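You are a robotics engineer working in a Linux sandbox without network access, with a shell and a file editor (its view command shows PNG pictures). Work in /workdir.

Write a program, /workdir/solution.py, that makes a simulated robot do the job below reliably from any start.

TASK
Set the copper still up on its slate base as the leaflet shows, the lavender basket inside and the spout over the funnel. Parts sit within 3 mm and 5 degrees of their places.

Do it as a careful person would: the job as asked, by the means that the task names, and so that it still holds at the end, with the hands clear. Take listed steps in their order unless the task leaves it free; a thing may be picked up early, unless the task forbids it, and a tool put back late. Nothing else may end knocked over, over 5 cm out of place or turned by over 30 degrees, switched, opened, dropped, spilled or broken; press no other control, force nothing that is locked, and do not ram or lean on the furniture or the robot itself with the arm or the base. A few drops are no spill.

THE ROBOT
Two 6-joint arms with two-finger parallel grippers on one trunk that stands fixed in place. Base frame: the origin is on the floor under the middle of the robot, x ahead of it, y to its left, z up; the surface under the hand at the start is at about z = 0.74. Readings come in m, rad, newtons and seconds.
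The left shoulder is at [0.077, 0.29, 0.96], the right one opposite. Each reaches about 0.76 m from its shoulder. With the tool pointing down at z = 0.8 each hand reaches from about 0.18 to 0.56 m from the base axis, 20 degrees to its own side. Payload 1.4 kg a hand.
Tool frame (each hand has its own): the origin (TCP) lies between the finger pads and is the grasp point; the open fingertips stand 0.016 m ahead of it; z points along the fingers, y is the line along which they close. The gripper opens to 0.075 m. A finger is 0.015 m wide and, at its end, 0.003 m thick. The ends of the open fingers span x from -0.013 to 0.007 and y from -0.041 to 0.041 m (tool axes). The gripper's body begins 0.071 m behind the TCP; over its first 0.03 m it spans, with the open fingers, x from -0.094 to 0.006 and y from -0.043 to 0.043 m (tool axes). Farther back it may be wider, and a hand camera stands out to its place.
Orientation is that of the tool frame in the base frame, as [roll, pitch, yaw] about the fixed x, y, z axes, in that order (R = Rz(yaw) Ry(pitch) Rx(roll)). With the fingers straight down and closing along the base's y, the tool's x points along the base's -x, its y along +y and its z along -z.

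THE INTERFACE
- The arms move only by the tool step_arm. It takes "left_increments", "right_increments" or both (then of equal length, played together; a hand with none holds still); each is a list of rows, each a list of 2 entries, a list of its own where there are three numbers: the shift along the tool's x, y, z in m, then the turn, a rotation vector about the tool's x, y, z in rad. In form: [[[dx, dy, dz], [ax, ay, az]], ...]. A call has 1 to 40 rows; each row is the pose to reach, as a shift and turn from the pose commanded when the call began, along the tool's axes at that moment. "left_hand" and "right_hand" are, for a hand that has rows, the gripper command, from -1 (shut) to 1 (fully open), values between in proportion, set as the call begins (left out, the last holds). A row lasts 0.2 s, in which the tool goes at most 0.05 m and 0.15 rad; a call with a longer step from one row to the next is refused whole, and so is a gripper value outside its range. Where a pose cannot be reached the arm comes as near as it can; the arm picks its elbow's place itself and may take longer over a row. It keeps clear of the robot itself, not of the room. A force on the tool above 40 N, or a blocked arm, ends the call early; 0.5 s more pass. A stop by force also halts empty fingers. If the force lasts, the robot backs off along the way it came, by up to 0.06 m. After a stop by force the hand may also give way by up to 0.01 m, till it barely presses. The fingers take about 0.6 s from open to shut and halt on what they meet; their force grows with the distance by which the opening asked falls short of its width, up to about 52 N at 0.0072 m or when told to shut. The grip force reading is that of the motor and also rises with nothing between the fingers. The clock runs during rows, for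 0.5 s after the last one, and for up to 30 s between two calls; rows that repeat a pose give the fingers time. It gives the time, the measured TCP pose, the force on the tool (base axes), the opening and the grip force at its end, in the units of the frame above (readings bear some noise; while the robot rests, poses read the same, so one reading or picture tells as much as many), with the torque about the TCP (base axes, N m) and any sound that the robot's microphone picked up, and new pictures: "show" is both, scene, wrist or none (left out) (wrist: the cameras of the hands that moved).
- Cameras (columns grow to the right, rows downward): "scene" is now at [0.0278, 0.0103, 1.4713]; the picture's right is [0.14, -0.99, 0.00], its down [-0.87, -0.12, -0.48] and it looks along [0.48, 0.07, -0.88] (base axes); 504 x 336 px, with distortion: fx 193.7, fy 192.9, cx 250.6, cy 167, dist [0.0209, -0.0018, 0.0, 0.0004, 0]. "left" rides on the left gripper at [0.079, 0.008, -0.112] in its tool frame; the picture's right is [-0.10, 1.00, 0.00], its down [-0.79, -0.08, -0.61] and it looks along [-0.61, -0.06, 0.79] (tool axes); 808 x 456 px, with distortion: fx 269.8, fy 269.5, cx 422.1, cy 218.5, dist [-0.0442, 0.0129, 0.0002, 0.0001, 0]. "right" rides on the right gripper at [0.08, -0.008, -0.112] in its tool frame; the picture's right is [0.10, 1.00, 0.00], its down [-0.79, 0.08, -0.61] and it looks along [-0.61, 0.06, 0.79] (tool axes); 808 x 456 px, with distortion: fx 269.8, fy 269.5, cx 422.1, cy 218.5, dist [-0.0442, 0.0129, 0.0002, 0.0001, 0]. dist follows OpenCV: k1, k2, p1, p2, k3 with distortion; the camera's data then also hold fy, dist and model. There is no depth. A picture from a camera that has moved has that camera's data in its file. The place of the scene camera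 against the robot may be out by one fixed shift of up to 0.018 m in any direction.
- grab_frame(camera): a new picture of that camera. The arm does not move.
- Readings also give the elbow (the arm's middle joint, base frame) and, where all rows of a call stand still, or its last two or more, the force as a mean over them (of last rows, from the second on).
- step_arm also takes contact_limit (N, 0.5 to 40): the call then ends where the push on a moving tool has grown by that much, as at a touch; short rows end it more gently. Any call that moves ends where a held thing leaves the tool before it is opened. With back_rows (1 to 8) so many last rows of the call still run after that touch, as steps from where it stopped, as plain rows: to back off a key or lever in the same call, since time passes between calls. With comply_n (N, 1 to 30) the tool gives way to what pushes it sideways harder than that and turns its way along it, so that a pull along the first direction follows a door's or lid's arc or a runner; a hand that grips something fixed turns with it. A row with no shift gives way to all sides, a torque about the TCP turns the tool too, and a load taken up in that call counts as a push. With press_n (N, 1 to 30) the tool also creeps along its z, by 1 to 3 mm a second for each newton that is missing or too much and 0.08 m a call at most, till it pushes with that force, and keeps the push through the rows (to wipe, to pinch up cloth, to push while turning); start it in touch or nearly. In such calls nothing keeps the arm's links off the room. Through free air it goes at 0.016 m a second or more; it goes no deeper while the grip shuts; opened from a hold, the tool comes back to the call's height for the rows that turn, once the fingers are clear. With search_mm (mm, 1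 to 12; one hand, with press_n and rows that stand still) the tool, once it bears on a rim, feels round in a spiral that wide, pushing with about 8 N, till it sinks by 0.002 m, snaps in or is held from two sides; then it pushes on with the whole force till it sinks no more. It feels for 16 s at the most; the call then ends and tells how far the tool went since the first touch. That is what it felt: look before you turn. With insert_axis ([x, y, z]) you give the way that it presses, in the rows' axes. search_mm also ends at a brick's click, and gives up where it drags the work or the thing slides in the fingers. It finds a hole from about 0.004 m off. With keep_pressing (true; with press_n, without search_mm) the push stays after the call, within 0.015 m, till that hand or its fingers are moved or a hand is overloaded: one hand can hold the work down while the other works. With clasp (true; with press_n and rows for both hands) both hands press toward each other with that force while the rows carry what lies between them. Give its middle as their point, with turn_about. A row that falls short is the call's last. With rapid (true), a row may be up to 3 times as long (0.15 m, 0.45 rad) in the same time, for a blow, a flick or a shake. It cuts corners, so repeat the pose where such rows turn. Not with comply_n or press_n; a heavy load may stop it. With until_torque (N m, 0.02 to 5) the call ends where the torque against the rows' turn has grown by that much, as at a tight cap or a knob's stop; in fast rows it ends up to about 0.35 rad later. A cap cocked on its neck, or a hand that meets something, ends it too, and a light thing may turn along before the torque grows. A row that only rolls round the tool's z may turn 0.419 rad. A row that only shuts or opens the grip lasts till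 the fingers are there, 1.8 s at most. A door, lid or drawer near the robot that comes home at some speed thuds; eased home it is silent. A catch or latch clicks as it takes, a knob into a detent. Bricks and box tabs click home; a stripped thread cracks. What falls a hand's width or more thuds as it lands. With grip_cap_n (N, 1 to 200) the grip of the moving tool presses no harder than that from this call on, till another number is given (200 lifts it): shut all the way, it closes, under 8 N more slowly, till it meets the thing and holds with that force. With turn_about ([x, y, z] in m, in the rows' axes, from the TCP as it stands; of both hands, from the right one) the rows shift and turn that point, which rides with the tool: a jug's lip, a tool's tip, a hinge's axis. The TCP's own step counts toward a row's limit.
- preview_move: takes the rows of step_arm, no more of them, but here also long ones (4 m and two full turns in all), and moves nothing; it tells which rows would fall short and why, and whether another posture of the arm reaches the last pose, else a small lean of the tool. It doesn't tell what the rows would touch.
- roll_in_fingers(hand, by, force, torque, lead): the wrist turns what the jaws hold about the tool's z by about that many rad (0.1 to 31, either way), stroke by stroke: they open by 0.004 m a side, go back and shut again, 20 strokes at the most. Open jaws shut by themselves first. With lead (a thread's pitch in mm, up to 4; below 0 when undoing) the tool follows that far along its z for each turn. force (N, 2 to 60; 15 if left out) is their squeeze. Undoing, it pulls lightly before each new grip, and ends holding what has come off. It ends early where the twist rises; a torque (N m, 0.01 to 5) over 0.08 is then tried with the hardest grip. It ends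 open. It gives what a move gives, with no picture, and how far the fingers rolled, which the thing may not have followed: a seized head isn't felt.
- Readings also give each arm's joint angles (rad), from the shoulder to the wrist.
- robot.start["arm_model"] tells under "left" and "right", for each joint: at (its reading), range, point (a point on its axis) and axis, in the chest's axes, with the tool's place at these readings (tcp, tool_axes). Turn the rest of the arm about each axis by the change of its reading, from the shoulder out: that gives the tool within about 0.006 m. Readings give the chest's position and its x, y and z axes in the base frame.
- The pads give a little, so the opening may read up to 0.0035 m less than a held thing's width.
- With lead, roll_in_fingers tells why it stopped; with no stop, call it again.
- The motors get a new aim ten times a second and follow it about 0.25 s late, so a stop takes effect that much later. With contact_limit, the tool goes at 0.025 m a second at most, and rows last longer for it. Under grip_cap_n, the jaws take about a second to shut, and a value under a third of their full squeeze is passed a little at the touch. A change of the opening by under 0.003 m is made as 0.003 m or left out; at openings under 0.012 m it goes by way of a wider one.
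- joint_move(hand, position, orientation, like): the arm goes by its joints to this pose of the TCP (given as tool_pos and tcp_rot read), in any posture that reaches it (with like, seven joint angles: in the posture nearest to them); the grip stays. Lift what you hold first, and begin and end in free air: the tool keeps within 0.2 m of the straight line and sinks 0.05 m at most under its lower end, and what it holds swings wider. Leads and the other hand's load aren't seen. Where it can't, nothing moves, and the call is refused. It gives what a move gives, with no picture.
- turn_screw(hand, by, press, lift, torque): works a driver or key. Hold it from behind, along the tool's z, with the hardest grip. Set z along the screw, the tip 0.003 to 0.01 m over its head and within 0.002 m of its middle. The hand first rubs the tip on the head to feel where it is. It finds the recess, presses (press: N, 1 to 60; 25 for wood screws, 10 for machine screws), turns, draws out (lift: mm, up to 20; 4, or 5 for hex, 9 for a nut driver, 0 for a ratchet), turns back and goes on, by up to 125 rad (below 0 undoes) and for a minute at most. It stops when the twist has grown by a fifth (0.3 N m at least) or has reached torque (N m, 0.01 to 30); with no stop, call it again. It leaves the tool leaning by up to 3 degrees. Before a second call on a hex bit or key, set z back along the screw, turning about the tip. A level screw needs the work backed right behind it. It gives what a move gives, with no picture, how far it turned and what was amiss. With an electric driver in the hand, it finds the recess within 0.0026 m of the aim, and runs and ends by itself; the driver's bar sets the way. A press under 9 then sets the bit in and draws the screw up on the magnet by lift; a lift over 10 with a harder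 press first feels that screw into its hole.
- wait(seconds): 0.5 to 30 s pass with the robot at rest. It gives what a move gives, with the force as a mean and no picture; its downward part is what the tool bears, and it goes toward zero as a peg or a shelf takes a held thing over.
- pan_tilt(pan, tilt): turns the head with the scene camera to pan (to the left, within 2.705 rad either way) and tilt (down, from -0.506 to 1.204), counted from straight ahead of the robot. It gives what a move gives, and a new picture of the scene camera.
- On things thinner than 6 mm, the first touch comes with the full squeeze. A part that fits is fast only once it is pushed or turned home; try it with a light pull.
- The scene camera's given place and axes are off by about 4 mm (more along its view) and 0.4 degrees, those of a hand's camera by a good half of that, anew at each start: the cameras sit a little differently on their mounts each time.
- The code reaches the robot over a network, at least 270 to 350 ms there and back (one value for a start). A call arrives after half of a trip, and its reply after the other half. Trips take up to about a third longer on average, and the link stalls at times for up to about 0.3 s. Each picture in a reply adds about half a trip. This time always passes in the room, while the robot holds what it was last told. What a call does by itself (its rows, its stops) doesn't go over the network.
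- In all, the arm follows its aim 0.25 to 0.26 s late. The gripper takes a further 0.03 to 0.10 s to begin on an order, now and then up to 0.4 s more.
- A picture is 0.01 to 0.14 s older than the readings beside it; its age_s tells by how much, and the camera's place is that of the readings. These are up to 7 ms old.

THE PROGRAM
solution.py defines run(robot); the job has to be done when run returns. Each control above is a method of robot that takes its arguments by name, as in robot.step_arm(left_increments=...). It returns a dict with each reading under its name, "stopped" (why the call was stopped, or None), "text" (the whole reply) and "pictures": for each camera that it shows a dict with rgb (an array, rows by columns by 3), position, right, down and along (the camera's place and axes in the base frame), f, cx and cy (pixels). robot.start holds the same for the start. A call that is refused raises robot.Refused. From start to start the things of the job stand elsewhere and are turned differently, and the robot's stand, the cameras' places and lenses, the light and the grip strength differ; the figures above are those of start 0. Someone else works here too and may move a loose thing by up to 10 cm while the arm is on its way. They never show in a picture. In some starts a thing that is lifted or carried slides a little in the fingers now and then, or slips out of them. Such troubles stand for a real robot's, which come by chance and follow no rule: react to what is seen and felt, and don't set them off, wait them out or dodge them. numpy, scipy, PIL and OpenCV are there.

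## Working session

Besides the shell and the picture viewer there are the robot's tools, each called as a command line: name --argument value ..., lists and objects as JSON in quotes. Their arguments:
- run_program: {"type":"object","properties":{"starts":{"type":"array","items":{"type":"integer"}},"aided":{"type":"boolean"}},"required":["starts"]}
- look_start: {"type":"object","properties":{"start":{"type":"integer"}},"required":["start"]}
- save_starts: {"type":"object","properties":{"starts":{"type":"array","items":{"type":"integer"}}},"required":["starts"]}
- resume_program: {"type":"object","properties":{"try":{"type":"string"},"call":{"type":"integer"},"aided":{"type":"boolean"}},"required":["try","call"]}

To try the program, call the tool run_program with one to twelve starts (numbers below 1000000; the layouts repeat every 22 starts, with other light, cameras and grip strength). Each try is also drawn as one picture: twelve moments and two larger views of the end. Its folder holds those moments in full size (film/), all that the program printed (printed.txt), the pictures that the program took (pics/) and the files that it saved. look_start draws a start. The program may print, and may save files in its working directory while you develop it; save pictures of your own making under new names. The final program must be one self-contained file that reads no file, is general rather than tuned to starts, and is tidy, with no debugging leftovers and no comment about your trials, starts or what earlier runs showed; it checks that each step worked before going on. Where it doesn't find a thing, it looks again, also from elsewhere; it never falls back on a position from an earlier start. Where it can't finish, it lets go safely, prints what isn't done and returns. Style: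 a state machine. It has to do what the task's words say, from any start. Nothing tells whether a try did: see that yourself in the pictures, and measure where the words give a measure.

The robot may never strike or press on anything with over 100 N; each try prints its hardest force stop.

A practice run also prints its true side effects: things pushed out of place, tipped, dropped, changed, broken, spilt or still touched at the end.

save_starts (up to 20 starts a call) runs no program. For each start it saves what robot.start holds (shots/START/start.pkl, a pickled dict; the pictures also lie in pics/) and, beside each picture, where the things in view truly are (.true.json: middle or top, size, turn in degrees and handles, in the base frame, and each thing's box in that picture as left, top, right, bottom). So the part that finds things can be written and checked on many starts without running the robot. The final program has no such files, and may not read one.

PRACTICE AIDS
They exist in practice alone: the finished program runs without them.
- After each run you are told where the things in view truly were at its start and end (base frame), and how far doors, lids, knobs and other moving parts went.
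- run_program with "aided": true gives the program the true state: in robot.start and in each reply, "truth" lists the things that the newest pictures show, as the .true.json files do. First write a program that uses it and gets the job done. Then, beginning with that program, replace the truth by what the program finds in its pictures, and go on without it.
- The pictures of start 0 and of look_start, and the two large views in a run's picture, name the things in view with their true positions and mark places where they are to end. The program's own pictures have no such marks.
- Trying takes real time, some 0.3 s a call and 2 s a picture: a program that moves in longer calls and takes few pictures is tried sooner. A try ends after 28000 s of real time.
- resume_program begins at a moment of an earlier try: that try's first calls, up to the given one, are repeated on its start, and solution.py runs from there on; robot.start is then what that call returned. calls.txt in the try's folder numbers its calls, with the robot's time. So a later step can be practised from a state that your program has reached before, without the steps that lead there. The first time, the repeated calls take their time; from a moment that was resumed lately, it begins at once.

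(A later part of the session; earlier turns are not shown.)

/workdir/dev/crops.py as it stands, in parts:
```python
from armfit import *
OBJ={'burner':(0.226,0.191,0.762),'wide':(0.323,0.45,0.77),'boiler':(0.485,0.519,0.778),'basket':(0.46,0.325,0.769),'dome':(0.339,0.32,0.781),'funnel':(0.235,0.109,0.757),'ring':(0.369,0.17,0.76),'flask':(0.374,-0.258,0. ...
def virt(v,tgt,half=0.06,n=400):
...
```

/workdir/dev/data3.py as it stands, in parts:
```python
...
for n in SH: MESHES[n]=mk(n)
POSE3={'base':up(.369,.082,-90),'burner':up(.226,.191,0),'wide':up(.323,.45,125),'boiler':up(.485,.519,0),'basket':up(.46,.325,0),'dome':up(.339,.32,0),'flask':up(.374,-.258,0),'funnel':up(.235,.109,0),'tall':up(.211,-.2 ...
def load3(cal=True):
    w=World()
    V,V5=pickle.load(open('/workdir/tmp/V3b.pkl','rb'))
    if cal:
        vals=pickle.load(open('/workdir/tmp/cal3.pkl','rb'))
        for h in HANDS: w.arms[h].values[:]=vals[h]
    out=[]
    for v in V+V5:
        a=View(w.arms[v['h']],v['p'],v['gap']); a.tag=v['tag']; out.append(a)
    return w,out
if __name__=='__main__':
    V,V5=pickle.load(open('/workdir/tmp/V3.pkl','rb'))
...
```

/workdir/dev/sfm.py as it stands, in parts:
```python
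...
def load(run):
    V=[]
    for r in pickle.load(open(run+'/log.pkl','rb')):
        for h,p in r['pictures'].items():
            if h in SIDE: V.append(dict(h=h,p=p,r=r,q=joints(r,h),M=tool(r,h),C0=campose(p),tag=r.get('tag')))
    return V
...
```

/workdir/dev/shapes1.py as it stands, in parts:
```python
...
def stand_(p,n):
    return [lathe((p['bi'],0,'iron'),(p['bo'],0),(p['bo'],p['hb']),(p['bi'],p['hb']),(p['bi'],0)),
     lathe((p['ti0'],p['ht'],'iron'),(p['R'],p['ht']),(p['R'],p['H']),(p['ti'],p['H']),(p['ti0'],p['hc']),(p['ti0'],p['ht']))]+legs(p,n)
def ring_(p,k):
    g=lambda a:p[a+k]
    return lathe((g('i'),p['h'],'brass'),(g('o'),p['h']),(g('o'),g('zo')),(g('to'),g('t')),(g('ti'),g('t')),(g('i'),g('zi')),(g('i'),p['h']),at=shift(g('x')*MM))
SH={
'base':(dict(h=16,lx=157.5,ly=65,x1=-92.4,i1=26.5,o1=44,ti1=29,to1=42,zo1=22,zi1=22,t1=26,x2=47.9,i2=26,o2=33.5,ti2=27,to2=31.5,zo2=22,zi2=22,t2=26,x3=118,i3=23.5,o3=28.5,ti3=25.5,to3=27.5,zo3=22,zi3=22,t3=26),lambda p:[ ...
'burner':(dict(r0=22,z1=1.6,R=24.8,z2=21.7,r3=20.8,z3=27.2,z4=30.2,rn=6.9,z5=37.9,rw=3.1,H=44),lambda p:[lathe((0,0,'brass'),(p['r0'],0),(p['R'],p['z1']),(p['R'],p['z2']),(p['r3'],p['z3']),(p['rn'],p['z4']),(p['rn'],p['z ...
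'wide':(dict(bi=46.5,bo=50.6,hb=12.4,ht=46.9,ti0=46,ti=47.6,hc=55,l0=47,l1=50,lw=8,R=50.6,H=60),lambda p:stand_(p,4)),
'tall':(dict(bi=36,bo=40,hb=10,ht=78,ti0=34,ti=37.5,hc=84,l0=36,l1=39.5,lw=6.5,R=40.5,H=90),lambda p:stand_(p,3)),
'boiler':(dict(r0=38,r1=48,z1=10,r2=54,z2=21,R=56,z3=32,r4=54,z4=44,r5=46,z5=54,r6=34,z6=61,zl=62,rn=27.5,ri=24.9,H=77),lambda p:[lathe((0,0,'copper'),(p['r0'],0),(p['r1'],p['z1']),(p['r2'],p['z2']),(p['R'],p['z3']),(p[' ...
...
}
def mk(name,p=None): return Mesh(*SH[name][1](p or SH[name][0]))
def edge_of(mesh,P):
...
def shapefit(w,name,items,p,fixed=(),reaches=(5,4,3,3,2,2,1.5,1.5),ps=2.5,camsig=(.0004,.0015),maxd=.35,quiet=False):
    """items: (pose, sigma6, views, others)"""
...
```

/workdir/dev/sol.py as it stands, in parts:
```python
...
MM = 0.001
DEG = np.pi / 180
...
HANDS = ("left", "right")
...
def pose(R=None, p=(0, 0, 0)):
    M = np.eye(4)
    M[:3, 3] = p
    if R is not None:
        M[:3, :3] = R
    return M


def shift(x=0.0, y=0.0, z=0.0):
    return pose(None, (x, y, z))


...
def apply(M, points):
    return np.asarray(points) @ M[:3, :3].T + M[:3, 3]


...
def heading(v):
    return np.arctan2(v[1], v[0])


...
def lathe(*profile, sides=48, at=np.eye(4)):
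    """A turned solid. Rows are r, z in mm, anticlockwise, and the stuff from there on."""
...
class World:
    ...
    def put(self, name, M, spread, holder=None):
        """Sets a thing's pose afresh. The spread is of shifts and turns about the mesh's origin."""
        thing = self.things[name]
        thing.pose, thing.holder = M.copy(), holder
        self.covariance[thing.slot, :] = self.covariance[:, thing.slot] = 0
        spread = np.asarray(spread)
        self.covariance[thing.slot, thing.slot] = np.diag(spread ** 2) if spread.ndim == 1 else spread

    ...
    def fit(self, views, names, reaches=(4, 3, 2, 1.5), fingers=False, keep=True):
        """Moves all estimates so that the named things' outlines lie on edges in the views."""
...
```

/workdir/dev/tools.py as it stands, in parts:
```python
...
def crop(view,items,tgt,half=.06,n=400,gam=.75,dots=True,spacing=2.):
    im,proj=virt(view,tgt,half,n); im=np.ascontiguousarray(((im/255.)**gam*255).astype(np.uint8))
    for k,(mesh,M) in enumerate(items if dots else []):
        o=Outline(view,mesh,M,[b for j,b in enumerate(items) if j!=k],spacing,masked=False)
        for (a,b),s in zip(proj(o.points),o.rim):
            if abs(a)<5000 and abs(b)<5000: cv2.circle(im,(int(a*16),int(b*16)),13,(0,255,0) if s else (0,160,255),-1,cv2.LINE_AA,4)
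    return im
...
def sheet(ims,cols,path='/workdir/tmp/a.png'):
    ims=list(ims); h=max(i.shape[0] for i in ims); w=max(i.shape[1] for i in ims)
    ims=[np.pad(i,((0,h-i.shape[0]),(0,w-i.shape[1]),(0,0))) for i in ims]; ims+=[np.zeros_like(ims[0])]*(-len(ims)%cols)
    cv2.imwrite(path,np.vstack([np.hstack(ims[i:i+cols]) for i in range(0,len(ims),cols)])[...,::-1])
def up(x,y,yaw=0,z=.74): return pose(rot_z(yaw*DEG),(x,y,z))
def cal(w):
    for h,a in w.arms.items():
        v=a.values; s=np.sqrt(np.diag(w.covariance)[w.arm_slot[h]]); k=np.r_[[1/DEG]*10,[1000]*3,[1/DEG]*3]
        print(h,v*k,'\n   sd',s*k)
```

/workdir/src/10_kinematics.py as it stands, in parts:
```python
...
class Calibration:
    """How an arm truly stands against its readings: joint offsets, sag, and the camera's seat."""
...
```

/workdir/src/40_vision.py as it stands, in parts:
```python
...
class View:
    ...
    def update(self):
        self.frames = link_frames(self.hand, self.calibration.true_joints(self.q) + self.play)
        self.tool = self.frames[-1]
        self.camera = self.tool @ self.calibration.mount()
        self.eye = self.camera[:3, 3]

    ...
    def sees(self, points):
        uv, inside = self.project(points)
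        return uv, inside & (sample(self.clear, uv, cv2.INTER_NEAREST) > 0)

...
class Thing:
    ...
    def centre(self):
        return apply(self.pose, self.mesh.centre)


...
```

View /workdir/tmp/a.png

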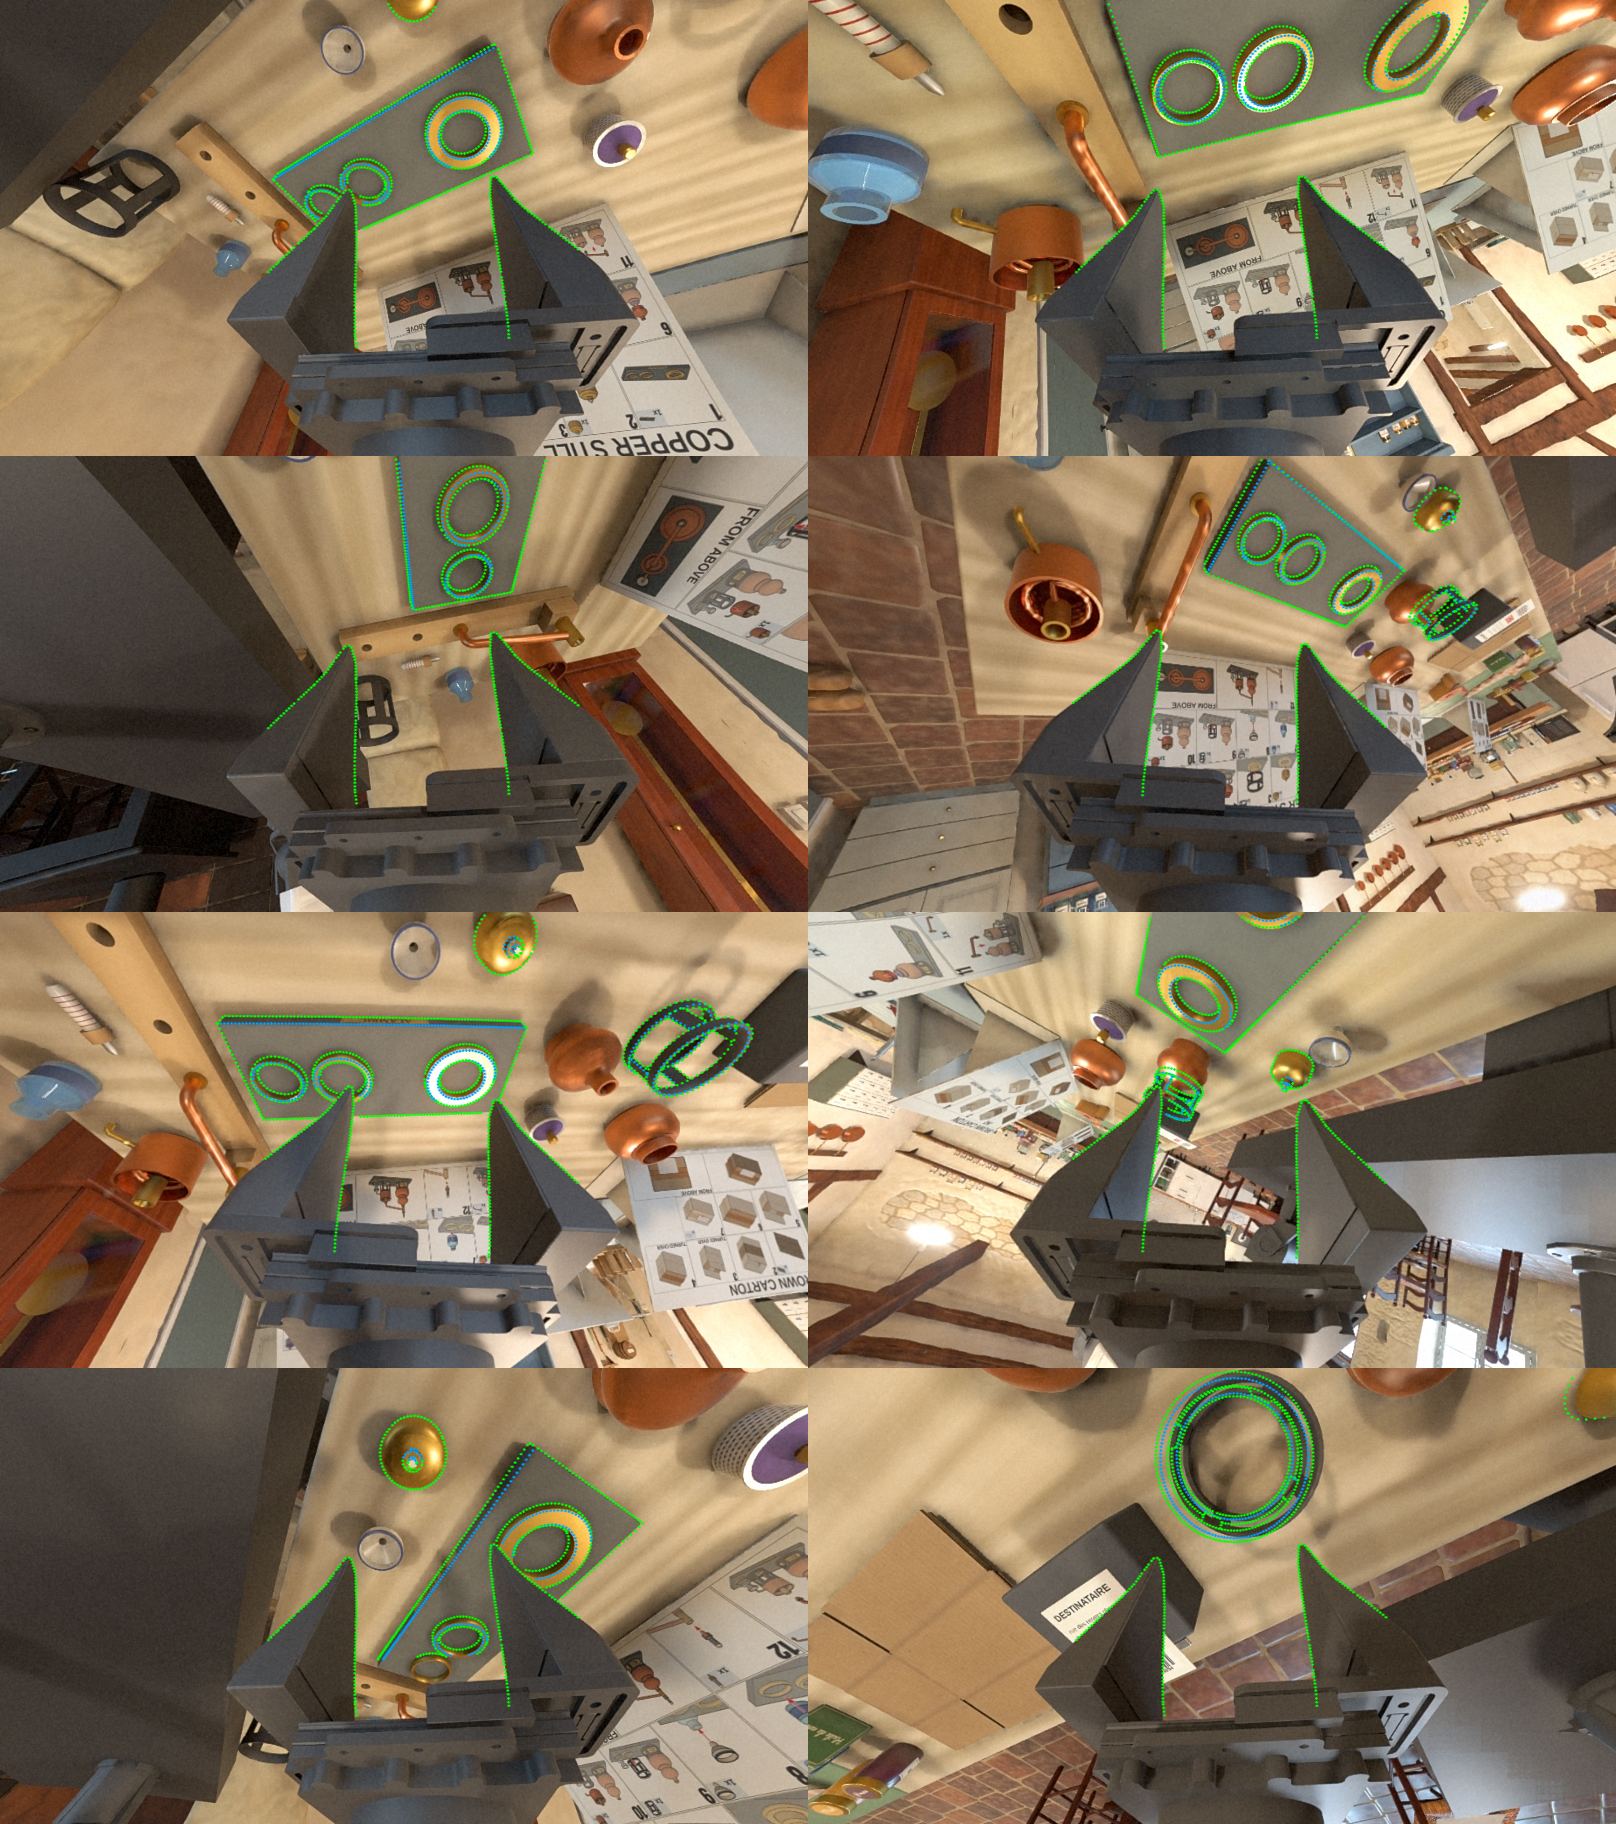

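```bash
cd /workdir && cat > tmp/c5.py <<'E'
from data3 import *
w,vs=load3(True)
w.put('base',POSE3['base'],[.0003,.0003,1e-5,1e-5,1e-5,.01])
use=[v for v in vs if v.tag=='base']
p=SH['base'][0]
for it in range(2):
    w.fit(use,['base'],(8,6,4,3,2,2,1.5),fingers=True,keep=False); cal(w); print(np.std([v.play for v in use],0)/DEG,w.things['base'].pose[:3,3]*1000,heading(w.things['base'].pose[:3,0])/DEG)
    p=shapefit(w,'base',[(w.things['base'].pose.copy(),[1e-3,1e-3,1e-5,1e-5,1e-5,.003],use,[])],p,fixed=('lx','ly'),reaches=(3,2,2,1.5,1.5))
    w.things['base'].mesh=mk('base',p)
pickle.dump({h:w.arms[h].values for h in HANDS},open('/workdir/tmp/cal3.pkl','wb'))
for n in POSE3: 
    if n!='base': w.put(n,POSE3[n],[1e-3]*6)
ims=[]
for v in vs:
    v.update()
    n={'ring':'base','rings':'base','pipehead':'pipe','pipeend':'pipe'}.get(v.tag,v.tag)
    if v.tag in('burner','wide','ring','rings','tall'):
        t=w.things[n]; c=t.centre() if n!='base' else apply(t.pose,(-.092 if v.tag=='ring' else .08,0,.02))
        ims.append(crop(v,[(t.mesh,t.pose)],c,.07))
sheet(ims,4)
E
./py tmp/c5.py
```

```text
left [ 0.67 -2.19  1.74 -1.1   0.52 -5.27  0.16 -0.09  0.9   1.58 -1.74  0.93  2.38 -0.09  0.07  0.29] 
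   sd [1.5  1.   1.5  2.   2.   3.5  0.08 0.15 0.5  0.5  1.6  1.6  1.6  0.2  0.2  0.2 ]
right [ 0.65 -1.43  0.93 -1.83  0.87 -0.59  0.08  0.06  0.49  0.91 -2.84 -0.41  3.2   0.04  0.08 -0.28] 
   sd [1.5  1.   1.5  2.   2.   3.5  0.08 0.15 0.5  0.5  1.6  1.6  1.6  0.2  0.2  0.2 ]
[0.07 0.02 0.04 0.06 0.07 0.09] [369.74  81.86 740.  ] -89.99099968607705
base rms 0.24 48 views dict(h=15.4, lx=157.5, ly=65.0, x1=-92.7, i1=27.3, o1=44.1, ti1=28.1, to1=43.1, zo1=14.3, zi1=20.3, t1=24.8, x2=47.8, i2=25.9, o2=34.2, ti2=26.9, to2=33.0, zo2=14.8, zi2=17.1, t2=24.8, x3=119.9, i3=24.3, o3=28.3, ti3=25.1, to3=27.3, zo3=18.3, zi3=23.5, t3=24.9) loose: {'zo1': np.float64(1.1), 'zi1': np.float64(0.7), 'zo2': np.float64(0.8), 'zi2': np.float64(1.0), 'zo3': np.float64(0.8)}
left [ 0.66 -2.18  1.04 -1.2   0.47 -5.26  0.16  0.06  0.69  1.89 -1.72  0.94  2.41 -0.09  0.05  0.29] 
   sd [1.5  1.   1.5  2.   2.   3.5  0.08 0.15 0.5  0.5  1.6  1.6  1.6  0.2  0.2  0.2 ]
right [ 0.54 -1.23  0.49 -1.68  0.82 -0.64  0.08  0.1   0.42  1.14 -2.85 -0.47  3.21  0.03  0.08 -0.29] 
   sd [1.5  1.   1.5  2.   2.   3.5  0.08 0.15 0.5  0.5  1.6  1.6  1.6  0.2  0.2  0.2 ]
[0.07 0.03 0.04 0.06 0.06 0.07] [370.47  81.73 740.  ] -89.97128608794522
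base rms 0.23 48 views dict(h=15.3, lx=157.5, ly=65.0, x1=-92.7, i1=27.3, o1=42.8, ti1=28.1, to1=43.1, zo1=14.3, zi1=17.4, t1=24.7, x2=47.7, i2=25.8, o2=33.8, ti2=26.9, to2=33.0, zo2=12.0, zi2=15.5, t2=24.7, x3=120.0, i3=24.2, o3=28.4, ti3=25.0, to3=27.2, zo3=15.5, zi3=18.9, t3=24.7) loose: {'zo1': np.float64(2.5), 'zi1': np.float64(1.5), 'zo2': np.float64(1.9), 'zi3': np.float64(0.8)}
```

View /workdir/tmp/a.png

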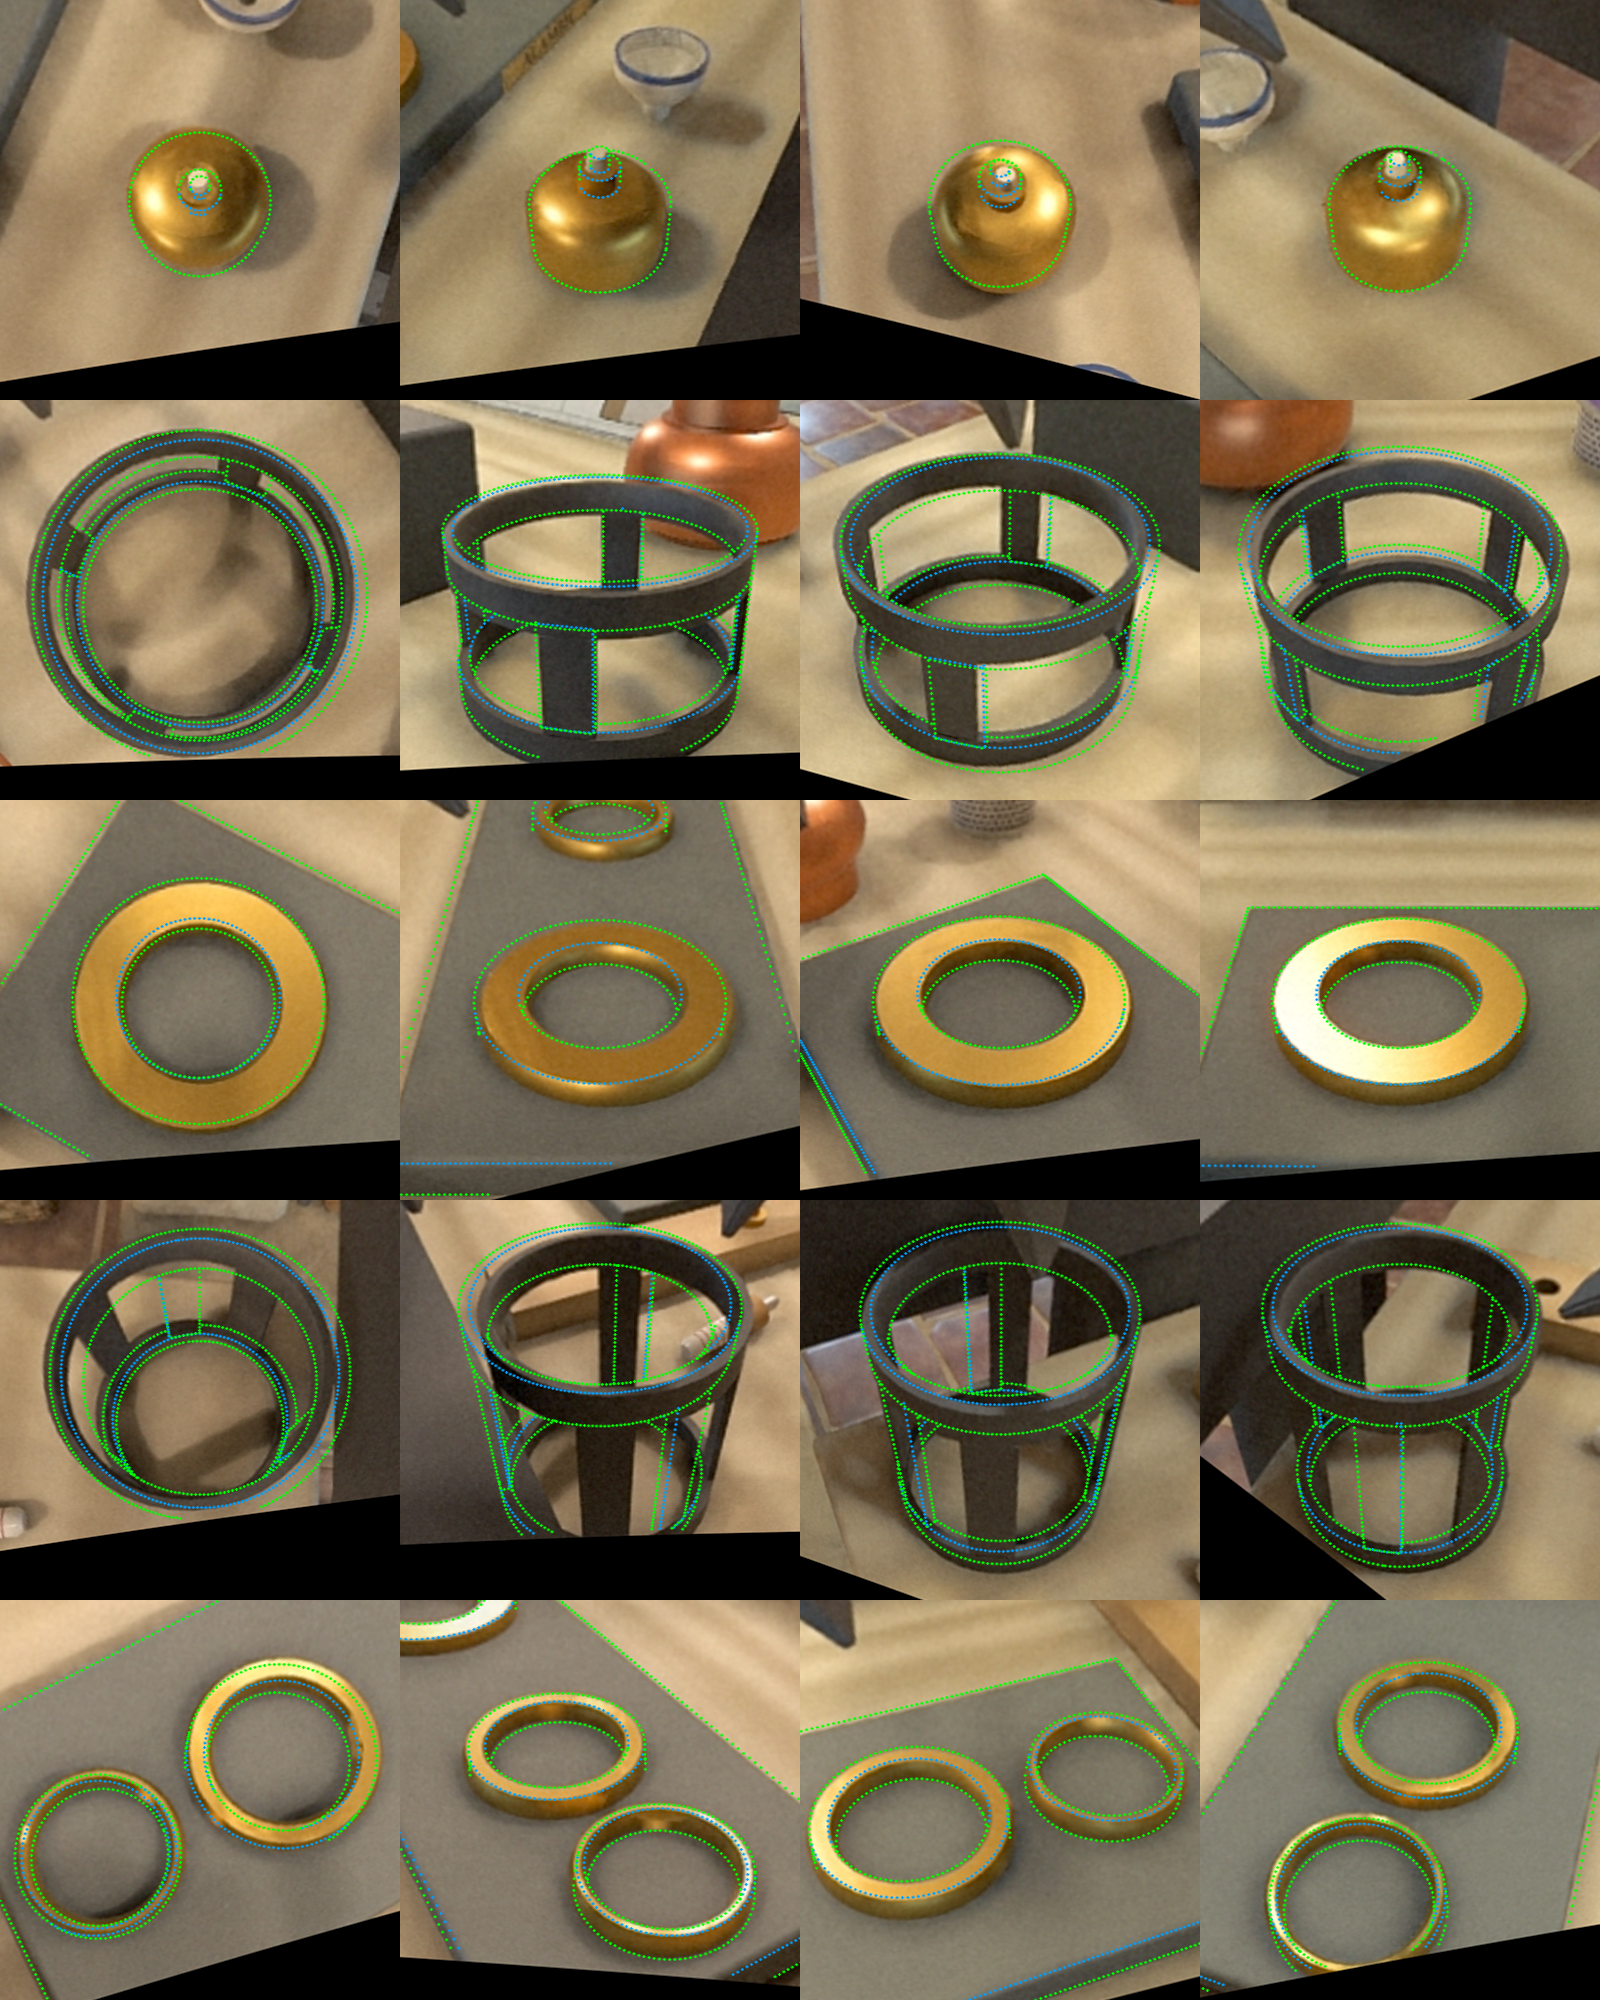

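```bash
cd /workdir && python - <<'E'
p='/workdir/dev/shapes1.py'
s=open(p).read()
s=s.replace("lambda p:stand_(p,3)","lambda p:stand_(p,4)")
a=s.index("def ring_("); b=s.index("SH={")
s=s[:a]+'''def ring_(p,k):
    g=lambda a:p[a+k]
    return lathe((g('i'),p['h'],'brass'),(g('o'),p['h']),(g('to'),p['t']),(g('ti'),p['t']),(g('i'),p['h']),at=shift(g('x')*MM))
'''+s[b:]
a=s.index("'base':(dict("); b=s.index(",lambda",a)
s=s[:a]+"'base':(dict(h=16,t=26,lx=157.5,ly=65,x1=-92.7,i1=27,o1=44.5,ti1=28,to1=43,x2=47.7,i2=26,o2=34.5,ti2=27,to2=33,x3=120,i3=24,o3=28.5,ti3=25,to3=27.2)"+s[b:]
s=s.replace("def mk(name","""if os.path.exists('/workdir/tmp/shapes.json'):
    for n,p in json.load(open('/workdir/tmp/shapes.json')).items(): SH[n][0].update({k:v for k,v in p.items() if k in SH[n][0]})
def saveshapes(): json.dump({n:{k:round(float(v),2) for k,v in SH[n][0].items()} for n in SH},open('/workdir/tmp/shapes.json','w'))
def mk(name""")
open(p,'w').write(s)
p='/workdir/dev/data3.py'
s=open(p).read()
s=s.replace("up(.211,-.245,-75)","up(.211,-.245,-30)")
open(p,'w').write(s)
E
cat > tmp/c6.py <<'E'
from data3 import *
w,vs=load3(True)
for n in POSE3: w.put(n,POSE3[n],[.0004,.0004,1e-5,1e-5,1e-5,.01] if n not in('pipe','thermo') else [.002,.002,.002,.01,.01,.01])
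use=[v for v in vs if v.tag not in('grip','own','base')]+[v for v in vs if v.tag=='base'][::2]
Calibration.PLAY=Calibration.PLAY*2.5
good=['base','burner','wide','tall','dome','flask','funnel']
snap=w.covariance.copy()
t=time.time()
w.fit(use,good,(10,8,6,4,3,2),fingers=True,keep=False); cal(w); print(time.time()-t,np.std([v.play for v in use],0)/DEG)
for n in SH:
    t=w.things[n]; near=[v for v in use if np.linalg.norm(v.eye-t.centre())<(.33 if n!='base' else .4) and v.sees(t.centre()[None])[1][0]]
    others=[(o.mesh,o.pose) for o in w.things.values() if o is not t]
    p=shapefit(w,n,[(t.pose,[1e-3,1e-3,1e-5,1e-5,1e-5,.02] if n not in('pipe','thermo') else [.002,.002,.002,.01,.01,.02],near,others)],SH[n][0],fixed=('lx','ly','H','t'),reaches=(6,5,4,3,2,2,1.5),camsig=(.0005,.001))
    SH[n][0].update(p); t.mesh=mk(n)
saveshapes()
for v in use: v.update()
w.fit(use,list(SH),(4,3,2,1.5),fingers=True,keep=False); cal(w); print(np.std([v.play for v in use],0)/DEG)
pickle.dump({h:w.arms[h].values for h in HANDS},open('/workdir/tmp/cal3.pkl','wb'))
pickle.dump(([v.play for v in vs],{n:t.pose for n,t in w.things.items()}),open('/workdir/tmp/state3.pkl','wb'))
for n,t in w.things.items(): print(n,(t.pose[:3,3]-POSE3[n][:3,3])*1000)
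E
./py tmp/c6.py
cat > dev/show3.py <<'E'
from data3 import *
def state3():
    w,vs=load3(True); plays,poses=pickle.load(open('/workdir/tmp/state3.pkl','rb'))
    for v,p in zip(vs,plays): v.play=p; v.update()
    for n in poses: w.put(n,poses[n],[.0004,.0004,1e-5,1e-5,1e-5,.01] if n not in('pipe','thermo') else [.002,.002,.002,.01,.01,.01])
    return w,vs
def show(w,vs,tags,dots=True):
    ims=[]
    for v in vs:
        n={'ring':'base','rings':'base','pipehead':'pipe','pipeend':'pipe'}.get(v.tag,v.tag)
        if v.tag in tags:
            t=w.things[n]; c=t.centre(); r=t.mesh.radius*.95
            if n=='base': c=apply(t.pose,(-.092 if v.tag=='ring' else .08,0,.02)); r=.07
            if n=='pipe': c=apply(t.pose,(0,0,.01) if v.tag=='pipehead' else (.13,0,-.01)); r=.04
            ims.append(crop(v,[(t.mesh,t.pose)],c,r,dots=dots))
    sheet(ims,4)
if __name__=='__main__':
    w,vs=state3(); show(w,vs,sys.argv[1].split(','),len(sys.argv)<3)
E
./py dev/show3.py boiler,basket,dome,funnel
```

```text
left [ 0.87 -1.55  0.38 -0.5   0.62 -5.15  0.14  0.    0.71  1.02 -1.76  1.69  2.46  0.07  0.03  0.54] 
   sd [1.5  1.   1.5  2.   2.   3.5  0.08 0.15 0.5  0.5  1.6  1.6  1.6  0.2  0.2  0.2 ]
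right [ 0.19 -1.48  0.96 -1.32  0.62 -0.53  0.11 -0.03  0.58  0.61 -2.85 -0.57  3.16 -0.01  0.09 -0.32] 
   sd [1.5  1.   1.5  2.   2.   3.5  0.08 0.15 0.5  0.5  1.6  1.6  1.6  0.2  0.2  0.2 ]
9.781671047210693 [0.29 0.13 0.16 0.24 0.24 0.29]
base rms 0.26 38 views dict(h=16.7, t=26.0, lx=157.5, ly=65.0, x1=-92.7, i1=27.3, o1=44.2, ti1=28.1, to1=43.1, x2=48.0, i2=26.0, o2=34.2, ti2=26.9, to2=33.0, x3=120.3, i3=24.1, o3=28.4, ti3=25.1, to3=27.2) loose: {}
burner rms 0.24 16 views dict(r0=23.9, z1=1.4, R=25.0, z2=21.6, r3=20.7, z3=27.3, z4=30.1, rn=7.0, z5=38.0, rw=3.1, H=44.0) loose: {'r0': np.float64(0.5), 'r3': np.float64(0.5), 'z3': np.float64(0.5)}
wide rms 0.24 10 views dict(bi=46.5, bo=50.5, hb=12.5, ht=46.9, ti0=46.5, ti=47.6, hc=58.6, l0=47.3, l1=49.8, lw=8.0, R=50.5, H=60.0) loose: {}
tall rms 0.22 9 views dict(bi=36.1, bo=40.1, hb=12.7, ht=77.0, ti0=36.1, ti=37.2, hc=88.6, l0=36.8, l1=39.4, lw=7.9, R=40.1, H=90.0) loose: {}
boiler rms 0.29 5 views dict(r0=38.0, r1=50.0, z1=8.0, r2=53.7, z2=19.2, R=54.8, z3=30.9, r4=53.3, z4=41.5, r5=45.2, z5=53.4, r6=33.5, z6=60.3, zl=61.8, rn=27.6, ri=25.1, H=77.0) loose: {'r0': np.float64(2.5), 'r1': np.float64(0.4), 'z1': np.float64(0.5), 'r2': np.float64(0.3), 'z2': np.float64(1.3), 'z3': np.float64(1.4), 'z4': np.float64(0.7), 'r5': np.float64(0.7), 'z5': np.float64(0.7)}
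basket rms 0.24 12 views dict(r0=19.5, z1=6.2, R=24.1, zf=32.8, zt=35.1, rf=28.1, rl=23.5, zl=39.2, rs=3.9, zk=44.1, rk=6.9, zc=56.3, rc=3.7, H=59.0) loose: {'z1': np.float64(0.4), 'zl': np.float64(0.4), 'zc': np.float64(0.3), 'rc': np.float64(0.4)}
dome rms 0.26 14 views dict(rb=34.4, zb=16.7, r1=39.8, z1=22.9, R=42.1, z2=32.5, r3=39.4, z3=42.4, r4=27.5, z4=53.1, rn=11.6, z5=64.5, ri=8.7, rh=6.5, zh=76.6, H=83.0) loose: {'zb': np.float64(0.4), 'z1': np.float64(0.3), 'r4': np.float64(1.1), 'z4': np.float64(0.9), 'zh': np.float64(1.8)}
flask rms 0.26 15 views dict(R=21.9, za=9.2, zb=26.1, zs=31.7, rn=11.5, zn=43.9, ri=7.9, H=56.0) loose: {'zn': np.float64(0.4)}
funnel rms 0.21 16 views dict(rs=4.7, zs=5.6, zc=24.9, R=20.1, zb=30.7, Rb=20.4, ri=18.4, rh=3.7, zh=14.7, H=34.0) loose: {'zs': np.float64(0.7)}
pot rms 0.32 11 views dict(r0=29.3, z0=7.6, R=40.5, Hp=68.8, ri=38.2, rt=11.1, ti=9.0, H=90.0, zs=23.2, xs=72.3, zs1=18.4, zs2=8.3, rs=1.7) loose: {'r0': np.float64(0.4), 'zs1': np.float64(0.3), 'zs2': np.float64(0.7)}
pipe rms 0.25 20 views dict(rh=9.4, rc=10.3, hc=4.8, H=40.0, ri=6.0, zt=24.9, L=140.0, z1=5.9, rb=13.2, rt=6.1, ze=-24.9, re=10.5, he=4.9) loose: {'z1': np.float64(0.4), 'rb': np.float64(0.4), 'ze': np.float64(0.4)}
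thermo rms 0.27 17 views dict(r0=0.6, z1=5.0, rs=1.9, zc=14.0, rc=9.2, zd=26.0, rg=6.0, zg=58.9, rt=3.9, H=62.0) loose: {'z1': np.float64(1.0), 'zg': np.float64(0.4)}
left [ 0.83 -1.4   0.49 -0.65  0.63 -5.28  0.12 -0.02  0.72  0.66 -1.69  1.79  2.52  0.08 -0.02  0.59] 
   sd [1.5  1.   1.5  2.   2.   3.5  0.08 0.15 0.5  0.5  1.6  1.6  1.6  0.2  0.2  0.2 ]
right [ 0.14 -1.33  0.45 -1.32  0.68 -0.57  0.09  0.07  0.33  0.36 -2.79 -0.78  3.21 -0.05  0.04 -0.39] 
   sd [1.5  1.   1.5  2.   2.   3.5  0.08 0.15 0.5  0.5  1.6  1.6  1.6  0.2  0.2  0.2 ]
[0.29 0.15 0.18 0.21 0.27 0.29]
base [ 2.18 -1.38 -0.02]
burner [ 1.7  -1.51 -0.  ]
wide [0.63 1.22 0.01]
tall [ 3.03 -2.37 -0.  ]
boiler [ 0.72  0.51 -0.01]
basket [1.85 0.51 0.02]
dome [ 1.31  0.27 -0.  ]
flask [ 2.45 -1.94  0.  ]
funnel [ 1.58 -0.99 -0.  ]
pot [ 1.82 -1.69  0.  ]
pipe [ 2.69 -1.54 -0.31]
thermo [ 2.95 -2.83 -0.52]
```

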